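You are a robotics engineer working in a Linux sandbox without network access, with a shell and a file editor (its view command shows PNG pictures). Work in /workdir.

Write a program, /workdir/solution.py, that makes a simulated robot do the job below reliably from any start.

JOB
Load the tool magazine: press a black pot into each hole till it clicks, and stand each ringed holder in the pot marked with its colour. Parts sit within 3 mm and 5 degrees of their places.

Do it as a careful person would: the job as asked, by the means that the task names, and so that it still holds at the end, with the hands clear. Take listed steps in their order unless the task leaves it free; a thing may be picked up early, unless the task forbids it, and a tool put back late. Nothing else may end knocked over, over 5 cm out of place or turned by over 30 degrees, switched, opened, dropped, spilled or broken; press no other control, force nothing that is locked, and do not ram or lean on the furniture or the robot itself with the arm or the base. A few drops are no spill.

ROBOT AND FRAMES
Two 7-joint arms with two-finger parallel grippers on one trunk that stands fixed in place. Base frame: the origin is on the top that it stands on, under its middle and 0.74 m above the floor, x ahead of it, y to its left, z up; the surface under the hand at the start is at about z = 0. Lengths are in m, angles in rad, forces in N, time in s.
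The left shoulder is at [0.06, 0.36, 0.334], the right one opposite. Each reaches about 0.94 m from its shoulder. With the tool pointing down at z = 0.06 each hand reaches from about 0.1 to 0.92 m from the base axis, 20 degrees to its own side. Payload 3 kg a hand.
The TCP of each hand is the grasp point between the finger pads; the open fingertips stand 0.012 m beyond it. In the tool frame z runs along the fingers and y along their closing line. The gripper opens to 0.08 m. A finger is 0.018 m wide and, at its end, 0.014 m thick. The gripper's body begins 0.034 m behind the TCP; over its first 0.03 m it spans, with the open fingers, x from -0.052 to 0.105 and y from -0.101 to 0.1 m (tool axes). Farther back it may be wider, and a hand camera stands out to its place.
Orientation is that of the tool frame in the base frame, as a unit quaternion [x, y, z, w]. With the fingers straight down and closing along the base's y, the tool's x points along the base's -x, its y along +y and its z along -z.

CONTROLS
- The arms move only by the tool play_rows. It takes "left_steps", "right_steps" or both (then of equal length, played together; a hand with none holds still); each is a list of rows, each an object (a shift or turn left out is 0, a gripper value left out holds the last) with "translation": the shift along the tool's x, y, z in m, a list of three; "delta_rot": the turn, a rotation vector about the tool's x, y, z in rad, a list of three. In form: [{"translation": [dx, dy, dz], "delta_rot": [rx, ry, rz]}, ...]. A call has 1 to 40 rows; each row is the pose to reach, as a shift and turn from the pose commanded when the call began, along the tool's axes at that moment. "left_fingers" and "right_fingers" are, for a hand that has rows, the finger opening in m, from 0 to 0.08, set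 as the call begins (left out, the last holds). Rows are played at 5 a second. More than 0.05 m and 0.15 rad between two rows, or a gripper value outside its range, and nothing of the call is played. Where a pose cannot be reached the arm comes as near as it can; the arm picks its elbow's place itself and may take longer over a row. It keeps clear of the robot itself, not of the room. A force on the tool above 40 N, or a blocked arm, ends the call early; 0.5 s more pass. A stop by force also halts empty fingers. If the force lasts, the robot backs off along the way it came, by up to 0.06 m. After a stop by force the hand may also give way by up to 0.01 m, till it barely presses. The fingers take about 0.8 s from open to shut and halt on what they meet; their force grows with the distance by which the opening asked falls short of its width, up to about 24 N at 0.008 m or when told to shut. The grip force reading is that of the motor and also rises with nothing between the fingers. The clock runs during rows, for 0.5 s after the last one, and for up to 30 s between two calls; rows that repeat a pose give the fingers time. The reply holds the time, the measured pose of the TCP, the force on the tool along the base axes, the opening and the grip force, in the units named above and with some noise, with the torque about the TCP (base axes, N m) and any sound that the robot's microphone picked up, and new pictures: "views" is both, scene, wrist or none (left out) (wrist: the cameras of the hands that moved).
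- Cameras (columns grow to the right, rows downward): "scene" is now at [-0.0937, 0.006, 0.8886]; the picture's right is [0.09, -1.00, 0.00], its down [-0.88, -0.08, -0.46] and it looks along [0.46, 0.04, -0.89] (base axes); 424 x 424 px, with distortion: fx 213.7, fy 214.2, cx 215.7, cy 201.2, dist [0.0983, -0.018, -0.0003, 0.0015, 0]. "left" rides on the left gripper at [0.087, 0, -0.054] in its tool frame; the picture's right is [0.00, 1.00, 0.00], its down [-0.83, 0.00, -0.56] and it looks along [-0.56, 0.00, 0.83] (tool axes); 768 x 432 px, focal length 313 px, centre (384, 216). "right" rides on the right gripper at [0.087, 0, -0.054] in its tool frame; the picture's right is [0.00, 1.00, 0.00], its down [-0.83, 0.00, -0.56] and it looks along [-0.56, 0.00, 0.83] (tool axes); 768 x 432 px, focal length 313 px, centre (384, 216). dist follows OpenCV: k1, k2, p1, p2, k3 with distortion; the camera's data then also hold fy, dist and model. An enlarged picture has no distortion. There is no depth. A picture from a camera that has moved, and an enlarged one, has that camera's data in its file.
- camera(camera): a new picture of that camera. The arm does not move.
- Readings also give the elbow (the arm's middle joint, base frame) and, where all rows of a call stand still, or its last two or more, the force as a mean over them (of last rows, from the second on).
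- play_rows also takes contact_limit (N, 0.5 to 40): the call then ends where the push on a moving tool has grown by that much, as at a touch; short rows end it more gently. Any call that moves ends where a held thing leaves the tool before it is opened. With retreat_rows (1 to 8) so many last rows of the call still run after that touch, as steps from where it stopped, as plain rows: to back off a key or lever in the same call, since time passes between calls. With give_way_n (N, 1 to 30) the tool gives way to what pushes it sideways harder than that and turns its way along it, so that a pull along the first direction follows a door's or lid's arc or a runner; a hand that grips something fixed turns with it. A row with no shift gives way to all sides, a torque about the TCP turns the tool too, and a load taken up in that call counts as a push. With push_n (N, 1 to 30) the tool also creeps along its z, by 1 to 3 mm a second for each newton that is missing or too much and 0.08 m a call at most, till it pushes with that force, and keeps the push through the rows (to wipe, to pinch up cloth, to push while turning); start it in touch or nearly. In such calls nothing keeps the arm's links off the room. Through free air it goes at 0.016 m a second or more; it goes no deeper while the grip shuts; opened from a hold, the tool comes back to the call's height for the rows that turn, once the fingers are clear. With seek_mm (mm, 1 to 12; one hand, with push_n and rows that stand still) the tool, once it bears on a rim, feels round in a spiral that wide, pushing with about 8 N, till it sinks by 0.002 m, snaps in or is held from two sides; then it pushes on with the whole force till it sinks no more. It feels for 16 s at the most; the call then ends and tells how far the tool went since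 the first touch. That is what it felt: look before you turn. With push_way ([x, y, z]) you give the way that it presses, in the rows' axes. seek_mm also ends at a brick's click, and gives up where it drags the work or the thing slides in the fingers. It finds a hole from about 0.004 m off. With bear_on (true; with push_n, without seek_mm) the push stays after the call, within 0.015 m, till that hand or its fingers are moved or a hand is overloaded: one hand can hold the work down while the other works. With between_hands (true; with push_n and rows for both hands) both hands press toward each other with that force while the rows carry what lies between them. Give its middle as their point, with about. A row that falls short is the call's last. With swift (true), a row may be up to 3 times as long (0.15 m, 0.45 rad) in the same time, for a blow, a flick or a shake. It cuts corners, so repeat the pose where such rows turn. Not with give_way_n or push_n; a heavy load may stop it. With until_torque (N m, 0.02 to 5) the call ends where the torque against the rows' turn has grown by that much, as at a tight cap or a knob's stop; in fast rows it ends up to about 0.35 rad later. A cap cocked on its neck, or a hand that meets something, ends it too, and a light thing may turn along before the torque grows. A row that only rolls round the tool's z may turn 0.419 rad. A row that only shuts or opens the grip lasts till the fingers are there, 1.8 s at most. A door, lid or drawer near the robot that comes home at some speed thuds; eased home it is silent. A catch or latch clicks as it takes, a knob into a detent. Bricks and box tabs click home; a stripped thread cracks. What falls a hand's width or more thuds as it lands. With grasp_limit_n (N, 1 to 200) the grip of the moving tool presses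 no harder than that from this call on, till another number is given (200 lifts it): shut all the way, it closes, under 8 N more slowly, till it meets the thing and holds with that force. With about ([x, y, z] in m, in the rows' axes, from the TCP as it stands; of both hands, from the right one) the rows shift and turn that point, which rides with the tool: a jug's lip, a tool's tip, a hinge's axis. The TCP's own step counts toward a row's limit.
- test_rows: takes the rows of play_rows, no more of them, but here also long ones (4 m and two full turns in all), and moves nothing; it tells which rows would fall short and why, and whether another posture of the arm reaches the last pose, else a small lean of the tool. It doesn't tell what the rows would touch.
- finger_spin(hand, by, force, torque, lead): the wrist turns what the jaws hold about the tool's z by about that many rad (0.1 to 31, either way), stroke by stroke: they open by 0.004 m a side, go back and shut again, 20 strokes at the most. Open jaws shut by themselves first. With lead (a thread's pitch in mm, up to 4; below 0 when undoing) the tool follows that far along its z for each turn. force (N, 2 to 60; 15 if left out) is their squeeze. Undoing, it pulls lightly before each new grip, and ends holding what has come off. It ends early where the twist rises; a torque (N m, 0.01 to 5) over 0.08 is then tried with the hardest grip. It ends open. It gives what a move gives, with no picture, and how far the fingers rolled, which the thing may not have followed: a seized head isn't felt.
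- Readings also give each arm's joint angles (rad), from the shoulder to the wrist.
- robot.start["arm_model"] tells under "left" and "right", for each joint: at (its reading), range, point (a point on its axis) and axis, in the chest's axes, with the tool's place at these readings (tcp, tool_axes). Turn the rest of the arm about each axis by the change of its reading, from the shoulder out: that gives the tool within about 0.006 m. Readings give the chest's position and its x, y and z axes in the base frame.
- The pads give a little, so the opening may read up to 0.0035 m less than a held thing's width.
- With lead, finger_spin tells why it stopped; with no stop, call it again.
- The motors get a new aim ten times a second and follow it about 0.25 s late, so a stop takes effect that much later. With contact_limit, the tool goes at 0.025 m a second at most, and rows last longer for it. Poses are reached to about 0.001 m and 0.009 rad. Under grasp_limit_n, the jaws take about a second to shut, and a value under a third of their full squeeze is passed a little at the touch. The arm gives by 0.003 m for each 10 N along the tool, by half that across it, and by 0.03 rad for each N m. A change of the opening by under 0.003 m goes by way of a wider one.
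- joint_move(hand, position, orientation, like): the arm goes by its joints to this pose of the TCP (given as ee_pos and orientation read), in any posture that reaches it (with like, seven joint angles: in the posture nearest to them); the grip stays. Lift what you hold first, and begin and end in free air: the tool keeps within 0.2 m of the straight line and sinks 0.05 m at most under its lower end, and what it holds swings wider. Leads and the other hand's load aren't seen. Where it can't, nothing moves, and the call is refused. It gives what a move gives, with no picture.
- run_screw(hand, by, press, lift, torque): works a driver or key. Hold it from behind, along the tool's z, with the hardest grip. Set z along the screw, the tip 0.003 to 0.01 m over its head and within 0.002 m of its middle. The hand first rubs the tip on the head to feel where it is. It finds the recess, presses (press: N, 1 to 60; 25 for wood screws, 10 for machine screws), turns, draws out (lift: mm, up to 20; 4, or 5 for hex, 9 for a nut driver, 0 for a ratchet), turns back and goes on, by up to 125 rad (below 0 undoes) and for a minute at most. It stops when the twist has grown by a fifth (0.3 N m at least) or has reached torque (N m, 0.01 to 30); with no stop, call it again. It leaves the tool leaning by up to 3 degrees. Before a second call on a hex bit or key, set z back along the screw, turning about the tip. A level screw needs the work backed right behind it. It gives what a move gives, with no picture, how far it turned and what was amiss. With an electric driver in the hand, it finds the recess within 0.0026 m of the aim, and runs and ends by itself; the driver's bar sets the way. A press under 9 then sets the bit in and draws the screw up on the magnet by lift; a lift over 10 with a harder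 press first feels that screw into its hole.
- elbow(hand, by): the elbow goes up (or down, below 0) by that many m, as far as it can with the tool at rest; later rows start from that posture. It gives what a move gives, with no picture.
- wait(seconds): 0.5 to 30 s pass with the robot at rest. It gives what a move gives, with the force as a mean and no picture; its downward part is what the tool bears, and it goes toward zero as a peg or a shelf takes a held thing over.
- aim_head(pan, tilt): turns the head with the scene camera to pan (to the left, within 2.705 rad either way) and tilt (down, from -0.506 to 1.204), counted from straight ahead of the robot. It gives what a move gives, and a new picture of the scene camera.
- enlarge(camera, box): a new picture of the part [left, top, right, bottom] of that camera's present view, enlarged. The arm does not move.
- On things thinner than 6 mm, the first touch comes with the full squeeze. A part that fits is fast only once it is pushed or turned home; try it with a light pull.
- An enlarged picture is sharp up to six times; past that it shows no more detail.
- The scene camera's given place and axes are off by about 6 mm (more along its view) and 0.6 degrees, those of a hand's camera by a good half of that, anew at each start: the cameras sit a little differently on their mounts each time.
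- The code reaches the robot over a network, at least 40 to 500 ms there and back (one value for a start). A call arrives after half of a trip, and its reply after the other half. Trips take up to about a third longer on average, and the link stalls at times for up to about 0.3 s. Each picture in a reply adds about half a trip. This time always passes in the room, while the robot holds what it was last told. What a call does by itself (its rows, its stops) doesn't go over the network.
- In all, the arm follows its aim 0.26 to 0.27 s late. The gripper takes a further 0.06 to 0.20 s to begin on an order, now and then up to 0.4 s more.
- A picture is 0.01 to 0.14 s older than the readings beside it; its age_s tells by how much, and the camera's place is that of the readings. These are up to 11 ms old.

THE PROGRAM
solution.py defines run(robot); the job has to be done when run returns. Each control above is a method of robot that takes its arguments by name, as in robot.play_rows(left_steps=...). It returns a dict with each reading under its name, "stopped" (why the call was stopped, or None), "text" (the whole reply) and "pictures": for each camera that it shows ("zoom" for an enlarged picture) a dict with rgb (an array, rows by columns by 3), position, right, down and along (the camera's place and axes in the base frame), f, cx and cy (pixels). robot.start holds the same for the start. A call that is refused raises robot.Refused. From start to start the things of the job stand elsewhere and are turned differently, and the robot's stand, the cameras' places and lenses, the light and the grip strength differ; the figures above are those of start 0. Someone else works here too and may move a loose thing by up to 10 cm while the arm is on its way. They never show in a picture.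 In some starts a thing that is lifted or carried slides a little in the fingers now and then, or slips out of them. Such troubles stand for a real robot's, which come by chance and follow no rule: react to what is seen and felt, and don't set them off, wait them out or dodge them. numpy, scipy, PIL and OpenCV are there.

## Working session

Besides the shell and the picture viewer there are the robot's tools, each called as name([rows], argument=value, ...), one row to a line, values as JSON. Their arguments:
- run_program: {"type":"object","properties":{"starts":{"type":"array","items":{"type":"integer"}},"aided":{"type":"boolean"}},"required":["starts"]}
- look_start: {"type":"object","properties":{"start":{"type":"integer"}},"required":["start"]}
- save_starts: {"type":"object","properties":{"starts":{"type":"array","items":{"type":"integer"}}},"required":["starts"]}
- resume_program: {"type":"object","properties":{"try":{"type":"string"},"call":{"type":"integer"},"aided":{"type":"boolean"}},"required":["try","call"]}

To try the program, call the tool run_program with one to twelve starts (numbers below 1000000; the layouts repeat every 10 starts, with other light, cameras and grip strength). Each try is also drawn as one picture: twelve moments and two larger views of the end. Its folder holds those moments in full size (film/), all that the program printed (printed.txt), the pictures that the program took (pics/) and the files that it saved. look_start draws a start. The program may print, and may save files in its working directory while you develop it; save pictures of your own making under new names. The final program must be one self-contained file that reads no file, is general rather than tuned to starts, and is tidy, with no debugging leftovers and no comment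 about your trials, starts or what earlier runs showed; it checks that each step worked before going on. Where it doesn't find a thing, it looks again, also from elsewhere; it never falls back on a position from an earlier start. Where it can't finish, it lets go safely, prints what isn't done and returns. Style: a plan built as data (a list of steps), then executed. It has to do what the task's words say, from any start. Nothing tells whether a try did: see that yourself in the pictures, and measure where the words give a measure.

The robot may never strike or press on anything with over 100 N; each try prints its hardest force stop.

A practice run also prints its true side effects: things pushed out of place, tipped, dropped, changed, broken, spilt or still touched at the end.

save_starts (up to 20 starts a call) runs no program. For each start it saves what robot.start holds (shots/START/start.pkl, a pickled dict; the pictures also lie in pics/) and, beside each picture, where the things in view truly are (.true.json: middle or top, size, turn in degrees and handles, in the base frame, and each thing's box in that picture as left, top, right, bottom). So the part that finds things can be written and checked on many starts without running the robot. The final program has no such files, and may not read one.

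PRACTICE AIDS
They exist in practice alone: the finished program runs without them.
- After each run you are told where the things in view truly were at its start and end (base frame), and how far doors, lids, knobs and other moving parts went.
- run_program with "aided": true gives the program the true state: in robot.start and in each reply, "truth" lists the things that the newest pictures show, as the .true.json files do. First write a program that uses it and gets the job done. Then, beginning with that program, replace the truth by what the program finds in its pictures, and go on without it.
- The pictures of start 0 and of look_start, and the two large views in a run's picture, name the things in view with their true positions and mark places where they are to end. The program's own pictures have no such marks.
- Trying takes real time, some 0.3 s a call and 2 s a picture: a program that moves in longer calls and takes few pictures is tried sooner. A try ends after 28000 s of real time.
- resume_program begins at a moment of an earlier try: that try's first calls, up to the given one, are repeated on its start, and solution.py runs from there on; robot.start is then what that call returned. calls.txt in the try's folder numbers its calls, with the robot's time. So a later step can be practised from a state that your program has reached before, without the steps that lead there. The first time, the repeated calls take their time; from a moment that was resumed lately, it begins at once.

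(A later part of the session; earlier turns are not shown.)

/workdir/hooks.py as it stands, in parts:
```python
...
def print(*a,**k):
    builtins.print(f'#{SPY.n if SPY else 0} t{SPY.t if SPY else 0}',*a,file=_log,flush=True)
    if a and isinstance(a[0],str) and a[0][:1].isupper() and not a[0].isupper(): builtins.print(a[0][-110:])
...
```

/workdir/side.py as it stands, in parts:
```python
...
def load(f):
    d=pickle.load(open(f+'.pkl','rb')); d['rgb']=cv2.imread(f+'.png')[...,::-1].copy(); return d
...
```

```bash
cd /workdir && wc -l src/*; cat runs/010_start1/log.txt | cut -c1-250; cut -c1-300 runs/010_start1/calls.txt; ls runs/010_start1 runs/010_start1/film; python3 -c "
import pickle
for k in range(20):
    s=pickle.load(open(f'shots/{k}/start.pkl','rb')); print(k,s['left_ee_pos'],s['right_ee_pos'],s['left_orientation'])" | head -10; sed -n '1,12p' runs/010_start2/log.txt | cut -c1-200; grep -n -A200 'CHOOSE green' runs/010_start2/log.txt | cut -c1-190 | grep -v measure | head -70
```

```text
  196 src/a_base.py
  205 src/b_arm.py
  278 src/c_view.py
  220 src/d_parts.py
  143 src/e_scene.py
  142 src/f_plan.py
  358 src/g_job.py
 1542 total
#1 t3.0     None stopped in row 10 (right hand): the force on the tool passed  F [-0.7, 1.7, -0.4] tcp [ 0.4176 -0.5498  0.3345]
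#1 t3.0 Stopping: the right arm was stopped in row 10 (right hand): the force on the tool passed its limit at 40 N (the readings are from after the stop); the commanded pose is now the measured one.
#2 t5.7 Not done: press a pot into the red hole till it clicks; press a pot into the teal hole till it clicks; press a pot into the yellow hole till it clicks; press a pot into the purple hole till it clicks; press a pot into the green hole till it c
1 3.0 s play_rows
2 5.7 s play_rows
runs/010_start1:
calls.txt
film
film.png
log.txt
pics
printed.txt
solution.py

runs/010_start1/film:
00_0s.png
01_0s.png
02_0s.png
03_6s.png
04_6s.png
05_6s.png
06_6s.png
07_6s.png
08_6s.png
09_6s.png
10_6s.png
11_6s.png
0 [0.6174, 0.2814, 0.2691] [0.5426, -0.197, 0.3228] [0.0, 1.0, 0.0, 0.0]
1 [0.6056, 0.3441, 0.3506] [0.5716, -0.2316, 0.3589] [0.0, 1.0, 0.0, 0.0]
2 [0.4699, 0.4647, 0.3021] [0.5971, -0.0002, 0.3169] [0.0, 1.0, 0.0, 0.0]
3 [0.4842, 0.2619, 0.332] [0.5805, -0.0978, 0.3188] [0.0, 1.0, 0.0, 0.0]
4 [0.5462, 0.3027, 0.3118] [0.5542, -0.079, 0.2672] [0.0, 1.0, 0.0, 0.0]
5 [0.4623, 0.28, 0.3575] [0.5703, -0.1205, 0.2982] [0.0, 1.0, 0.0, 0.0]
6 [0.4783, 0.2237, 0.3522] [0.5718, -0.1084, 0.285] [0.0, 1.0, 0.0, 0.0]
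7 [0.5433, 0.3251, 0.3522] [0.5002, -0.1704, 0.2946] [-0.001, 1.0, 0.0, 0.0]
8 [0.5752, 0.2603, 0.2896] [0.6277, -0.2786, 0.2985] [0.0, 1.0, 0.0, 0.0]
9 [0.5097, 0.2295, 0.289] [0.6392, -0.2123, 0.3598] [0.0, 1.0, 0.0, 0.0]
#34 t67.9 UPDATE missing [] 8 views 3.0s []
#34 t67.9 CHOOSE pot 0 right [ 0.614 -0.122  0.006] tilt 0 lean 0 h 0.027 head 2.62 cost 0.0 0.6s
#36 t75.7    measure [ 0.6149 -0.1225  0.0064] [0.91, 0.91] err [ 1.9 -0.5  1.4] tilt 0.0/0
#38 t77.6    measure [ 0.615  -0.1226  0.0069] [0.92, 0.81] err [ 2.  -0.6  1.9] tilt 0.0/0
#40 t81.0    measure [ 0.6147 -0.1224  0.0062] [0.95, 0.91] err [ 1.7 -0.4  1.2] tilt 0.0/0
#44 t86.5    load [-1.1 -0.4 31.2] [-0.005  0.004 -1.   ] 0.83 op 0.0471 err [0.3 0.5 0.7] tilt 0.3/0
#46 t89.7    load [-1.6 -0.2 31.5] [-0.005  0.005 -1.   ] 0.77 op 0.0471 err [-0.1  0.   0.3] tilt 0.4/0
#47 t91.1    lined 0 [0.6   0.09  0.028] tcp [0.6025 0.0884 0.0595] off [-0.3  0.2 34.1] q [ 0.52  0.78  0.21  1.55 -0.2   0.83 -1.82]
#48 t93.7     None stopped in row 10 (right hand): the force on the tool change  F [-1.5, -0.4, 0.2] tcp [0.6016 0.0889 0.0732]
#49 t96.7     snap stopped in row 2 (right hand): it sank and bears again, or i seek F [1.2, 0.7, 0.0] tcp [0.6011 0.0891 0.0597]
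#52 t100.2    measure [0.6014 0.0893 0.0292] [0.82, 0.81] err [ 1.4 -0.7  1.2] tilt 0.0/0
#52 t100.2 CHOOSE pot 1 right [ 0.546 -0.122  0.006] tilt 0 lean 0 h 0.027 head 2.62 cost 0.0 0.6s
127:#269 t446.4 CHOOSE green 4 left [0.684 0.205 0.001] tilt 0 lean 48 h 0.037 head 0.7 cost 0.0 0.7s
131-#279 t461.6    load [-27.4  -0.3  29.7] [ 0.748 -0.004 -0.664] 0.68 op 0.0393 err [-0.2 -0.9  0.7] tilt 0.5/0
132-#280 t470.7 SLID green-ringed holder [-3.  0.  4.] [0.399, 0.133, 0.12] tilt 1 op 0.0391 tcp [0.401 0.13  0.108]
133-#281 t470.7    load [-28.9   0.   28.6] [ 0.751 -0.018 -0.66 ] 0.73 op 0.0391 err [-0.4 -1.8  5.3] tilt 0.9/1
134-#282 t472.0    lined 4 [0.398 0.133 0.034] tcp [0.3992 0.1313 0.0746] off [-0.2 -0.1 33.8] q [ 0.2   0.52  0.53  2.08 -0.44  1.5  -0.03]
135-#283 t475.1     None stopped in row 12 (left hand): the force on the tool changed  F [-0.1, 0.2, -3.7] tcp [0.3995 0.1311 0.0805]
136-#284 t481.7     None stopped in row 2 (left hand): it sank and bears again, or is seek F [0.4, -0.9, -3.5] tcp [0.3998 0.1312 0.0803]
137-#284 t481.7 Trying again: stand the green-ringed holder in its pot (the green part did not go home).
138-#287 t489.8 SLID green-ringed holder [-4.  0.  4.] [0.407, 0.537, 0.315] tilt 15 op 0.0393 tcp [0.412 0.537 0.31 ]
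139-#294 t500.0 UPDATE missing [] 4 views 0.2s []
140-#296 t506.3    load [-36.2  -1.7  33.5] [ 0.769  0.017 -0.639] 0.74 op 0.0393 err [ 0.2 -1.4  1.6] tilt 2.7/1
141-#299 t508.6    load [-36.3  -2.2  33.8] [ 0.769  0.023 -0.639] 0.66 op 0.0393 err [-0.9 -1.   1.5] tilt 0.2/2
142-#300 t509.9    lined 4 [0.397 0.133 0.034] tcp [0.3996 0.1312 0.0836] off [-0.2  0.1 34.6] q [ 0.25  0.5   0.49  2.07 -0.43  1.53 -0.01]
143-#301 t512.0     None stopped in row 7 (left hand): the force on the tool changed   F [0.5, -0.3, -2.8] tcp [0.399  0.1317 0.104 ]
144-#302 t522.3     None stopped in row 2 (left hand): it sank and bears again, or is seek F [0.7, 0.0, -2.3] tcp [0.399  0.1296 0.0855]
146-#305 t525.6 CHOOSE orange 5 left [0.476 0.437 0.008] tilt 0 lean 48 h 0.037 head -1.4 cost 0.4 0.8s
150-#315 t539.4    load [-27.9  -0.2  29.5] [ 0.746 -0.002 -0.666] 0.7 op 0.0392 err [-0.4 -0.7 -0.1] tilt 0.3/0
151-#317 t546.7    load [-27.9   0.1  29.5] [ 0.744 -0.01  -0.668] 0.67 op 0.0392 err [ 0.1 -0.6 -0.4] tilt 0.6/0
152-#318 t548.1    lined 5 [0.394 0.061 0.034] tcp [0.3957 0.0581 0.0744] off [ 0.4 -0.2 34.4] q [ 0.38  0.59  0.55  1.97 -0.6   1.54 -0.13]
153-#319 t551.6     None stopped in row 14 (left hand): the force on the tool changed  F [0.7, 0.8, -2.0] tcp [0.3959 0.0579 0.0745]
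155-#322 t555.1 CHOOSE blue 6 left [0.697 0.414 0.001] tilt 0 lean 0 h 0.08 head -1.4 cost 0.0 1.2s
159-#332 t570.5    load [ 1.1  0.3 83.8] [-0.007 -0.013 -1.   ] 0.61 op 0.019 err [-0.4 -1.1 -0.4] tilt 0.7/1
160-#334 t577.4    load [ 1.9 -0.1 85.2] [-0.012 -0.008 -1.   ] 0.74 op 0.0185 err [-0.9 -0.3 -0.5] tilt 0.4/1
161-#335 t578.8    lined 6 [0.439 0.005 0.034] tcp [0.4394 0.0038 0.1192] off [-0.4 -0.3 33.5] q [ 0.05  0.26  0.69  2.32 -0.27  0.63 -0.46]
162-#336 t582.2     None stopped in row 14 (left hand): the force on the tool changed  F [0.8, -0.2, -2.7] tcp [0.4388 0.0041 0.1191]
164-#339 t585.5 CHOOSE pink 7 left [0.448 0.529 0.   ] tilt 0 lean 0 h 0.066 head -1.22 cost 0.0 1.1s
168-#349 t601.1    load [-10.9  -0.6  67.4] [ 0.235  0.009 -0.972] 0.71 op 0.0149 err [-0.5 -0.9  0.4] tilt 13.6/1
169-#351 t608.7    load [-10.3  -0.6  67.5] [ 0.234  0.004 -0.972] 0.67 op 0.0149 err [-1.1  0.1  1.1] tilt 0.3/13
170-#352 t610.0    lined 7 [ 0.509 -0.011  0.034] tcp [ 0.5108 -0.016   0.102 ] off [ 0.6 -0.  34.2] q [ 0.14  0.58  0.64  1.88 -0.52  1.06 -0.17]
171-#353 t612.2     None stopped in row 7 (left hand): the force on the tool changed   F [0.3, -0.1, -2.8] tcp [ 0.5111 -0.0161  0.1219]
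172-#354 t629.5     None  seek F [-1.3, -1.9, 4.1] tcp [ 0.5149 -0.0181  0.1192]
173-#354 t629.5 Trying again: stand the pink-ringed holder in its pot (the pink part did not go home).
174-#364 t648.4 UPDATE missing [] 4 views 0.1s []
175-#366 t653.3    load [-7.3 -2.7 65.6] [ 0.191  0.04  -0.981] 0.74 op 0.0148 err [-1.  -0.6  1.4] tilt 3.5/14
176-#370 t656.6    load [-7.2 -3.2 65.1] [ 0.189  0.041 -0.981] 0.75 op 0.0148 err [-0.5 -0.8  2.3] tilt 0.3/11
177-#372 t658.9    lined 7 [ 0.509 -0.011  0.034] tcp [ 0.5141 -0.0102  0.0993] off [ 0.3  0.  33.9] q [ 0.18  0.53  0.52  1.93 -0.21  0.94  0.82]
178-#373 t660.9     None stopped in row 7 (left hand): the force on the tool changed   F [-0.4, 0.5, -1.9] tcp [ 0.5141 -0.0112  0.1206]
179-#374 t678.2     None  seek F [3.0, 2.8, 5.6] tcp [ 0.5201 -0.0108  0.1181]
180-#374 t678.2 Trying again: stand the pink-ringed holder in its pot (the pink part did not go home).
181-#384 t697.5 UPDATE missing [] 4 views 0.1s []
182-#386 t702.4    load [-7.  -3.  65.4] [ 0.189  0.039 -0.981] 0.63 op 0.0148 err [-0.7 -1.1  2.9] tilt 0.2/14
183-#387 t703.7    lined 7 [ 0.508 -0.011  0.034] tcp [ 0.5141 -0.0106  0.0996] off [ 0.6 -0.1 34.2] q [ 0.24  0.51  0.45  1.93 -0.16  0.93  0.77]
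184-#388 t705.7     None stopped in row 6 (left hand): the force on the tool changed   F [0.1, -0.3, -2.7] tcp [ 0.5138 -0.011   0.122 ]
185-#389 t723.0 SLID pink-ringed holder [-2. -0. -1.] [0.511, -0.015, 0.104] tilt 14 op 0.015 tcp [ 0.514 -0.016  0.121]
186-#389 t723.0     None  seek F [3.1, 2.5, 7.7] tcp [ 0.5139 -0.0156  0.121 ]
187-#389 t723.0 Trying again: stand the pink-ringed holder in its pot (the pink part did not go home).
188-#399 t743.2 UPDATE missing [] 4 views 0.1s []
189-#401 t748.3    load [ 1.6  0.7 67.3] [-0.04  -0.031 -0.999] 0.7 op 0.0149 err [ 0.3 -1.2  0.2] tilt 13.9/11
190-#401 t748.3 Trying again: stand the pink-ringed holder in its pot (the pink part has shifted in the fingers).
191-#411 t768.0 UPDATE missing [] 4 views 0.1s []
192-#413 t772.9    load [ 2.3  0.8 67.2] [-0.039 -0.029 -0.999] 0.59 op 0.0149 err [ 0.1 -0.5  0.7] tilt 0.4/3
193-#415 t775.3    lined 7 [ 0.509 -0.011  0.034] tcp [ 0.5081 -0.01    0.1013] off [-0.2 -0.5 34. ] q [ 0.38  0.39  0.32  2.13 -0.24  0.61  1.21]
194-#416 t778.8     None stopped in row 14 (left hand): the force on the tool changed  F [0.6, 0.4, -2.6] tcp [ 0.5081 -0.0101  0.1023]
196-#419 t781.9 CHOOSE white 8 left [0.361 0.339 0.   ] tilt 0 lean 54 h 0.037 head 1.4 cost 0.0 1.3s
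200-#429 t797.9    load [-31.3  -0.1  25.7] [ 0.809 -0.004 -0.588] 0.78 op 0.0396 err [ 0.5 -0.7 -0.4] tilt 0.3/0
201-#431 t800.8    load [-31.1   0.2  25.9] [ 0.808 -0.004 -0.589] 0.78 op 0.0395 err [ 0.6 -0.3 -0.8] tilt 0.3/0
202-#432 t802.1    lined None [0.404 0.252 0.   ] tcp [0.4041 0.2546 0.0404] off [ 0.2 -0.3 34.4] q [-0.04  0.24  0.    2.68  1.37  0.97  0.27]
203-#433 t805.5     None stopped in row 14 (left hand): the force on the tool changed  F [-0.9, -0.9, -1.9] tcp [0.4032 0.2545 0.0399]
205-#436 t809.2 CHOOSE white 8 left [0.403 0.253 0.002] tilt 0 lean 0 h 0.064 head 1.22 cost 0.0 0.8s
209-#446 t823.2    load [ 0.7 -0.5 66.9] [-0.005 -0.002 -1.   ] 0.68 op 0.0168 err [ 0.1 -1.6  1.5] tilt 0.4/1
210-#447 t829.4 SLID white-ringed holder [0. 0. 4.] [0.572, 0.024, 0.113] tilt 0 op 0.0164 tcp [0.572 0.023 0.136]
211-#448 t829.4    load [ 2.5 -0.1 68.5] [-0.01 -0.   -1.  ] 0.66 op 0.0164 err [-0.5 -2.6  4.3] tilt 0.4/0
212-#450 t831.6    lined 8 [0.572 0.022 0.034] tcp [0.5729 0.0245 0.1025] off [ 0.2  0.2 33.8] q [ 0.17  0.5   0.43  1.97 -0.32  0.74  2.01]
213-#451 t833.5     None stopped in row 5 (left hand): the force on the tool changed   F [-0.8, 0.1, -2.0] tcp [0.5731 0.025  0.1261]
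214-#452 t842.0     None stopped in row 2 (left hand): it sank and bears again, or is seek F [0.3, 0.3, -2.0] tcp [0.5733 0.0229 0.1066]
215-#452 t842.0 Trying again: stand the white-ringed holder in its pot (the white part did not go home).
216-#457 t853.7 SLID white-ringed holder [-1. -0.  2.] [0.663, 0.527, 0.286] tilt 15 op 0.0164 tcp [0.668 0.527 0.309]
217-#462 t859.8 UPDATE missing [] 4 views 0.1s []
218-#464 t864.6    load [ 1.   0.6 71.1] [ 0.013 -0.017 -1.   ] 0.73 op 0.0164 err [-2.4 -1.4  2.4] tilt 1.6/3
219-#465 t866.0    lined 8 [0.572 0.022 0.034] tcp [0.5739 0.0235 0.1051] off [-0.1  0.2 33.7] q [ 0.38  0.46  0.2   1.98 -0.1   0.71  0.99]
```

View /workdir/runs/010_start1/film.png

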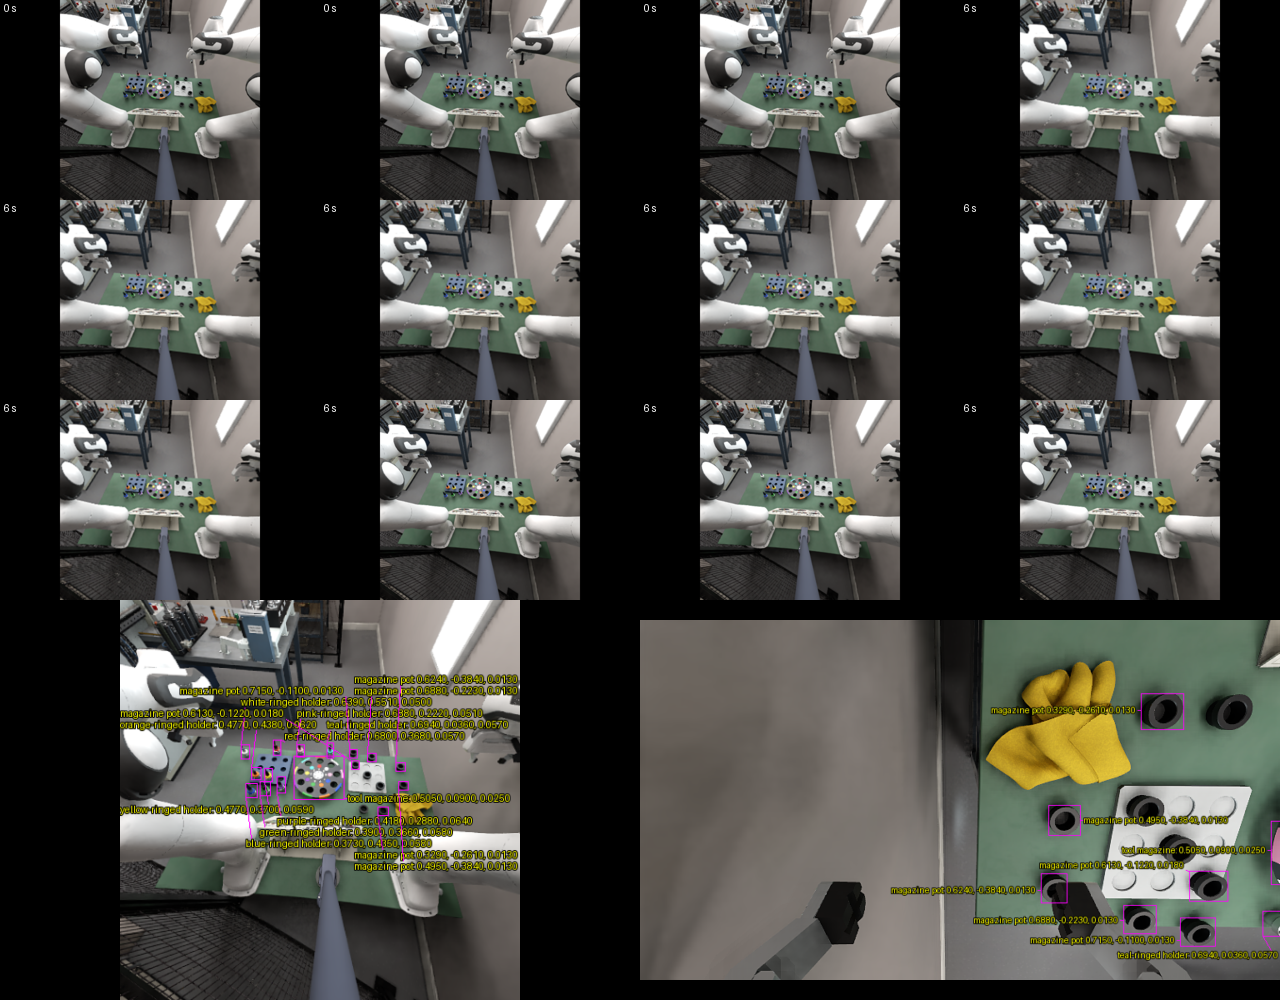

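```bash
cd /workdir; cat b.sh; wc -l src/*.py hooks.py; cat src/a_base.py src/b_arm.py
```

```text
#!/bin/bash
cd /workdir; cat src/*.py $@ > solution.py; python3 -m py_compile solution.py; python3 -m pyflakes solution.py 2>/dev/null | head; wc -l solution.py
  196 src/a_base.py
  205 src/b_arm.py
  278 src/c_view.py
  220 src/d_parts.py
  143 src/e_scene.py
  142 src/f_plan.py
  358 src/g_job.py
   65 hooks.py
 1607 total
"""Load the tool magazine: click a pot into each hole, then stand each holder in its pot.

The hand cameras are first calibrated on the magazine's colour dots. Each part is then found,
measured from close by, gripped, measured again in the fingers, and set in by feel.
Lengths are in m, angles in rad, forces in N.
"""
from collections import Counter, namedtuple
from itertools import product

import cv2
import numpy as np
from scipy.ndimage import gaussian_filter1d
from scipy.optimize import least_squares
from scipy.spatial.transform import Rotation

# ---------------------------------------------------------------------------- geometry

UP = np.array([0.0, 0.0, 1.0])
TOOL_DOWN = np.diag([-1.0, 1.0, -1.0])
Pose = namedtuple("Pose", "at axes")


class Trouble(Exception):
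    """A step did not work; it may be tried again."""


def norm(v):
    return np.linalg.norm(v, axis=-1)


def unit(v):
    v = np.asarray(v, float)
    return v / np.maximum(norm(v), 1e-12)[..., None]


def level(angle):
    """Horizontal unit vectors with these headings."""
    return np.stack([np.cos(angle), np.sin(angle), np.zeros_like(angle)], -1)


def around(count):
    return np.arange(count) * 2 * np.pi / count


def wrap(angle):
    return (angle + np.pi) % (2 * np.pi) - np.pi


def turn(vector):
    return Rotation.from_rotvec(vector).as_matrix()


def turn_of(matrix):
    return Rotation.from_matrix(matrix).as_rotvec()


def angle_between(a, b):
    return np.arctan2(norm(np.cross(a, b)), np.dot(a, b))


def swing(a, b):
    """The smallest rotation vector that takes direction a to direction b."""
    pivot = np.cross(a, b)
    if norm(pivot) < 1e-9:
        pivot = np.cross(a, [0.0, 1.0, 0.0] if abs(a[1]) < 0.9 else [1.0, 0.0, 0.0])
    return unit(pivot) * angle_between(a, b)


def tool_axes(heading, lean, axis=UP):
    """Tool axes that close across an axis; the hand leans off it toward heading, camera on top."""
    side = turn(swing(UP, axis)) @ level(float(heading))
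    x = np.sin(lean) * axis - np.cos(lean) * side
    z = -np.cos(lean) * axis - np.sin(lean) * side
    return np.stack([x, np.cross(z, x), z], 1)


def shifted(pose, by):
    return Pose(pose.at + by, pose.axes)


def at_height(pose, z):
    return shifted(pose, UP * (z - pose.at[2]))


# ---------------------------------------------------------------------------- the things

DISC_TOP, DISC_UNDERSIDE, DISC_RADIUS = 0.044, 0.028, 0.142
HOLE_CIRCLE, HOLE_RADIUS = 0.105, 0.0205
DOT_CIRCLE, DOT_RADIUS, DOT_RISE = 0.066, 0.0125, 0.0005
MARK_INSIDE, MARK_ANGLE = 0.132, 0.21  # inner radius and half the arc of the colour marks on the rim
RING_LOW, RING_HIGH, RING_RADIUS = 0.039, 0.047, 0.0187
POT_TOP, BORE_RADIUS = 0.026, 0.0157
PAD_AHEAD, PALM_BEHIND = 0.004, 0.034

# lean: angle between the hand and the part's axis; height: of the pads' middle over the part's foot.
Grip = namedtuple("Grip", "lean height width cost")
AWKWARD = 10.0  # the cost of a grip that is only used where no other is left
# sections: (low, high, radius at low, radius at high); seat: its foot over the disc's top when in place.
Shape = namedtuple("Shape", "name sections middle seat grips")


def grips_across(height, width, leans, cost=0.0):
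    return tuple(Grip(np.radians(lean), height, width, cost + 1 + abs(lean - 54) / 60) for lean in leans)


def holder_shape(name, nose_top, top, nose_wide, nose_narrow, cutter):
    sections = ((0.0, 0.02, 0.014, 0.015), (0.02, RING_LOW, 0.0195, 0.02),
                (RING_LOW, RING_HIGH, RING_RADIUS, RING_RADIUS),
                (RING_HIGH, nose_top, nose_wide, nose_narrow), (nose_top, top, cutter, cutter))
    long_cutter = top - nose_top > 0.038
    from_above = Grip(0.0, top + 0.002 - PALM_BEHIND - PAD_AHEAD, 2 * nose_narrow + 0.002, 3.0 * long_cutter)
    return Shape(name, sections, 0.043, -0.010, (
        from_above, *grips_across(0.037, 0.04, (54, 48, 62, 70, 80, 90, 105, 120, -90)),
        *grips_across(0.009, 0.029, (70, 90, 115, -90), AWKWARD),
        *grips_across(nose_top - 0.012, 2 * nose_narrow + 0.004, (70, 90, 115, -90), AWKWARD)))


POT = Shape("pot", ((0.0, 0.016, 0.02, 0.02), (0.016, POT_TOP, 0.024, 0.024)), 0.021, -0.016, (
    Grip(0.0, 0.027, 0.048, 0.0), *grips_across(0.029, 0.048, (20,)),
    *grips_across(0.021, 0.048, (48, 70, 100, 150, -76), 1.0)))
HOLDERS = {shape.name: shape for shape in (
    holder_shape("red", 0.078, 0.114, 0.0117, 0.0093, 0.0045),
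    holder_shape("teal", 0.086, 0.114, 0.0093, 0.0062, 0.0016),
    holder_shape("yellow", 0.073, 0.105, 0.0104, 0.0083, 0.0035),
    holder_shape("purple", 0.091, 0.128, 0.0106, 0.0071, 0.0025),
    holder_shape("green", 0.077, 0.116, 0.0125, 0.0102, 0.0055),
    holder_shape("orange", 0.071, 0.112, 0.0087, 0.0066, 0.0020),
    holder_shape("blue", 0.088, 0.116, 0.0113, 0.0082, 0.0035),
    holder_shape("pink", 0.083, 0.102, 0.0085, 0.0054, 0.0013),
    holder_shape("white", 0.074, 0.100, 0.0097, 0.0073, 0.0025))}
COLOURS = list(HOLDERS)


class Part(namedtuple("Part", "shape foot axis")):
    """A pot or a holder: where the middle of its foot is, and which way its axis points."""

    def point(self, height):
        return self.foot + height * self.axis

    @property
    def middle(self):
        return self.point(self.shape.middle)

    @property
    def tilt(self):
        return angle_between(self.axis, UP)

    def seen_from(self, pose):
        return Part(self.shape, (self.foot - pose.at) @ pose.axes, self.axis @ pose.axes)

    def carried_to(self, pose):
        return Part(self.shape, pose.at + pose.axes @ self.foot, pose.axes @ self.axis)

    def skin(self):
        """Points all over its surface."""
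        rings = []
        for low, high, first, last in self.shape.sections:
            for share in np.linspace(0, 1, 2 + int((high - low) / 0.012)):
                radius = first + share * (last - first)
                rings.append(radius * level(around(16 if radius > 0.013 else 6)) + UP * (low + share * (high - low)))
        return self.foot + np.vstack(rings) @ turn(swing(UP, self.axis)).T

    def distance(self, points):
        """How far points are from its surface (below 0 inside)."""
        along = (points - self.foot) @ self.axis
        out = norm(points - self.foot - along[..., None] * self.axis)
        best = np.inf
        for low, high, first, last in self.shape.sections:
            a = np.maximum(low - along, along - high)
            r = out - np.interp(along, (low, high), (first, last))
            best = np.minimum(best, np.where((a > 0) & (r > 0), np.hypot(a, r), np.maximum(a, r)))
        return best


class Magazine(namedtuple("Magazine", "centre heading")):
    """The middle of the disc's top and the heading of its first hole."""

    def spots(self, radius, rise=0.0):
        return self.centre + radius * level(self.heading + around(len(COLOURS))) + UP * rise

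    def dots(self):
        return self.spots(DOT_CIRCLE, DOT_RISE)

    def webs(self):
        """The spots of bare disc between the holes."""
        return self._replace(heading=self.heading + np.pi / len(COLOURS)).spots(HOLE_CIRCLE)

    def seated(self, shape, hole):
        return Part(shape, self.spots(HOLE_CIRCLE, shape.seat)[hole], UP)

    def skin(self):
        top = [radius * level(around(int(radius * 450) + 1)) + UP * 0.005 * (radius < 0.03)
               for radius in np.linspace(0, DISC_RADIUS, 11)]
        return self.centre + np.vstack([*top, top[-1] + UP * (DISC_UNDERSIDE - DISC_TOP)])


# ---------------------------------------------------------------------------- the arms

CAMERA_AT = np.array([0.087, 0.0, -0.054])
CAMERA_ALONG = np.array([-0.5618, 0.0, 0.8272])
CAMERA_LEAN = 0.597  # with the hand leaning so far, its camera looks straight down
CORNERS = np.array(list(product((-1, 1), repeat=3)))
FOREARM_RADIUS = 0.065


def hand_boxes(opening):
    """The hand as boxes in the tool frame: their middles and half sizes."""
    half = opening / 2
    spans = [((-0.020, 0.020), (-0.103, 0.103), (-0.110, -PALM_BEHIND)),  # palm
             ((-0.052, -0.020), (-0.017, 0.017), (-0.083, -0.042)),  # box behind the palm
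             ((0.076, 0.106), (-0.014, 0.014), (-0.084, -0.050)),  # camera
             ((0.020, 0.113), (-0.014, 0.014), (-0.098, -0.072)),  # camera arm
             ((-0.030, 0.030), (-0.103, 0.103), (-0.152, -0.085)),  # cable and handle
             ((-0.045, 0.045), (-0.045, 0.045), (-0.260, -0.104))]  # wrist
    for sign in (-1, 1):
        spans += [((-0.009, 0.009), (sign * half, sign * (half + 0.014)), (-0.006, 0.012)),
                  ((-0.010, 0.010), (sign * (half + 0.008), sign * (half + 0.020)), (-0.016, -0.006)),
                  ((-0.011, 0.011), (sign * (half + 0.012), sign * (half + 0.027)), (-PALM_BEHIND, -0.016))]
    spans = np.array(spans)
    return spans.mean(2), np.abs(spans[..., 1] - spans[..., 0]) / 2


def stacked(poses):
    return np.array([pose.at for pose in poses]), np.array([pose.axes for pose in poses])


def hand_gap(poses, opening, points, load=None):
    """For each pose, the smallest gap between the hand (with its load) and the points or the table."""
    at, axes = stacked(poses)
    middles, halves = hand_boxes(opening)
    corners = (middles[:, None] + halves[:, None] * CORNERS).reshape(-1, 3)
    gaps = np.minimum((axes[:, 2] @ corners.T).min(1) + at[:, 2], 0.03)
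    if load is not None:
        corners = np.vstack([corners, load.skin()[::3]])
    for k in range(len(poses)):
        reach = at[k] + corners @ axes[k].T
        near = ((points > reach.min(0) - 0.03) & (points < reach.max(0) + 0.03)).all(1)
        if near.any():
            local = (points[near] - at[k]) @ axes[k]
            gaps[k] = min(gaps[k], norm(np.maximum(np.abs(local[:, None] - middles) - halves, 0)).min())
            if load is not None:
                gaps[k] = min(gaps[k], load.distance(local).min())
    return gaps


class Arm:
    """One arm: its kinematics, its moves and its latest readings."""

    def __init__(self, robot, side):
        self.robot, self.side, self.reply = robot, side, robot.start
        model = robot.start["arm_model"][side]
        chest, chest_axes = np.array(robot.start["chest position"]), np.array(robot.start["chest axes"])
        self.joints_at, self.limits = np.array(model["at"]), np.array(model["range"])
        self.pivots = chest + np.array(model["point"]) @ chest_axes
        self.hinges = unit(np.array(model["axis"]) @ chest_axes)
        self.tool = Pose(chest + np.array(model["tcp"]) @ chest_axes, (np.array(model["tool_axes"]) @ chest_axes).T)
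        self.shoulder = self.pivots[0]
        self.outward = np.sign(self.shoulder[1])
        self.aim = self.pose
        self.fingers = 0.08
        self.load = None  # the part in the fingers, in the tool frame
        self.way_out = UP
        self.heard = []
        self.camera = Camera()

    @property
    def pose(self):
        return Pose(np.array(self.reply[self.side + "_ee_pos"], float),
                    Rotation.from_quat(self.reply[self.side + "_orientation"]).as_matrix())

    @property
    def opening(self):
        return self.reply[self.side + "_opening"]

    @property
    def force(self):
        return np.array(self.reply[self.side + "_force"])

    def bearing(self, at):
        return np.arctan2(at[..., 1] - self.shoulder[1], at[..., 0] - self.shoulder[0])

    def attitude(self, pose):
        """The tool's tilt (two numbers) and its heading, unwrapped round the middle of the wrist's range."""
        tilt = swing(-UP, pose.axes[:, 2])
        flat = turn(-tilt) @ pose.axes @ TOOL_DOWN
        middle = self.bearing(pose.at) - self.outward * np.pi / 4
        return np.r_[tilt[:2], middle + wrap(np.arctan2(flat[1, 0], flat[0, 0]) - middle)]

    def forward(self, joints):
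        """Joint points, joint axes and the tool's place and axes for rows of joint angles."""
        axes, shift = np.tile(np.eye(3), (len(joints), 1, 1)), np.zeros((len(joints), 3))
        pivots, hinges = [], []
        for pivot, hinge, angle in zip(self.pivots, self.hinges, (joints - self.joints_at).T):
            pivots.append(axes @ pivot + shift)
            hinges.append(axes @ hinge)
            axes = axes @ turn(angle[:, None] * hinge)
            shift = pivots[-1] - axes @ pivot
        return np.stack(pivots, 1), np.stack(hinges, 1), axes @ self.tool.at + shift, axes @ self.tool.axes

    def solve(self, poses):
        """Elbow-up postures for the poses: whether each is well in reach, its joint angles and joint points."""
        at, axes = stacked(poses)
        bearing = self.bearing(at)
        joints = np.tile([0.0, 0.2, 0.0, 2.1, 0.0, 1.0, 0.0], (len(poses), 1))
        joints[:, 0] = -self.outward * bearing
        joints[:, 6] = self.outward * (np.array([self.attitude(pose)[2] for pose in poses]) - bearing)
        for _ in range(25):
            pivots, hinges, now_at, now_axes = self.forward(joints)
            error = np.hstack([at - now_at, 0.3 * turn_of(axes @ now_axes.transpose(0, 2, 1))])
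            slope = np.concatenate([np.cross(hinges, now_at[:, None] - pivots), 0.3 * hinges], 2)
            slope[:, 2] = 0
            step = np.linalg.solve(slope @ slope.transpose(0, 2, 1) + 2e-4 * np.eye(7), slope @ error[..., None])[..., 0]
            joints += step / np.maximum(1, np.abs(step).max(1, keepdims=True) / 0.4)
        inside = ((joints > self.limits[:, 0] + 0.12) & (joints < self.limits[:, 1] - 0.07)).all(1)
        bent = (joints[:, 3] > 0.75) & (np.abs(joints[:, 4]) < 2.0) & ((joints[:, 5] > 0.12) | (np.abs(joints[:, 4]) < 0.5))
        own_side = self.outward * at[:, 1] > -0.3
        return inside & bent & own_side & (norm(error) < 0.002), joints, pivots

    def gaps(self, poses, opening, points, load=None):
        """For each pose the smallest gap of hand, load and forearm; -1 where it is out of reach."""
        reached, _, pivots = self.solve(poses)
        gaps = np.full(len(poses), -1.0)
        if reached.any():
            gaps[reached] = hand_gap([poses[k] for k in np.flatnonzero(reached)], opening, points, load)
        for k in np.flatnonzero(gaps > 0):
            wrist, forearm = pivots[k, 5], pivots[k, 3] - pivots[k, 5]
            offset = points[points[:, 2] > wrist[2] - 0.1] - wrist
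            share = np.clip(offset @ forearm / (forearm @ forearm), 0, 1)
            gaps[k] = min(gaps[k], norm(offset - share[:, None] * forearm).min(initial=wrist[2]) - FOREARM_RADIUS)
        return gaps

    def between(self, route, step, twist=0.13):
        """Poses along a route in steps no longer than these, the first pose left out."""
        poses = []
        for start, end in zip(route, route[1:]):
            first, last = self.attitude(start), self.attitude(end)
            change = norm(last[:2] - first[:2]) + abs(last[2] - first[2])
            count = int(max(norm(end.at - start.at) / step, change / twist)) + 1
            for share in np.arange(1, count + 1) / count:
                now = first + share * (last - first)
                poses.append(Pose(start.at + share * (end.at - start.at),
                                  turn(np.r_[now[:2], 0]) @ turn(UP * now[2]) @ TOOL_DOWN))
        return poses

    def play(self, poses, fingers=None, **options):
        """Play the poses as rows; gives why the arm stopped early, or None."""
        if fingers is not None:
            self.fingers = options[self.side + "_fingers"] = float(np.clip(fingers, 0, 0.08))
        while poses:
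            rows = []
            for pose in poses[:40]:
                twist = turn_of(self.aim.axes.T @ pose.axes)
                if norm(twist) > 2.8:
                    break
                rows.append({"translation": ((pose.at - self.aim.at) @ self.aim.axes).tolist(),
                             "delta_rot": twist.tolist()})
            try:
                self.reply = self.robot.play_rows(**{self.side + "_steps": rows}, **options)
            except self.robot.Refused as refusal:
                raise Trouble(f"a move was refused: {refusal}") from refusal
            self.heard += str(self.reply.get("heard") or "").replace(",", " ").split()
            if self.reply["stopped"]:
                self.aim = self.pose
                if self.load and "left the tool" in self.reply["stopped"]:
                    raise Trouble(f"the {self.load.shape.name} part slipped from the fingers")
                return self.reply["stopped"]
            self.aim, poses = poses[len(rows) - 1], poses[len(rows):]
        return None

    def move(self, *route, fingers=None, step=0.045):
        """Go through free air along the route."""
        corners = [pose for pose in route[:-1] for _ in range(2)]
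        stopped = self.play(self.between([self.aim, *corners, route[-1]], step), fingers)
        if stopped:
            raise Trouble(f"the {self.side} arm was {stopped}")
        miss = self.pose.at - self.aim.at
        if norm(miss) > 0.008:
            self.aim = self.pose
            raise Trouble(f"the {self.side} arm fell short by {norm(miss) * 1000:.0f} mm")
        twist = turn_of(self.pose.axes @ self.aim.axes.T)
        self.aim = Pose(self.aim.at + 0.5 * miss, turn(0.3 * twist) @ self.aim.axes)

    def settle(self, pose):
        """Go to a pose nearby and correct what is left of the error."""
        for _ in range(3):
            self.move(pose, step=0.02)
            if norm(self.pose.at - pose.at) < 0.0008:
                break

    def feel(self, pose, limit=5.0, step=0.003):
        """Go slowly toward a pose; tells whether something was touched on the way."""
        return bool(self.play(self.between([self.aim, pose], step), contact_limit=limit))

    def set_fingers(self, opening):
        self.play([self.aim] * 3, opening)

    def look(self):
        picture = self.robot.camera(camera=self.side)["pictures"][self.side]
        return View(picture, self.camera, self.pose, self.opening)
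```

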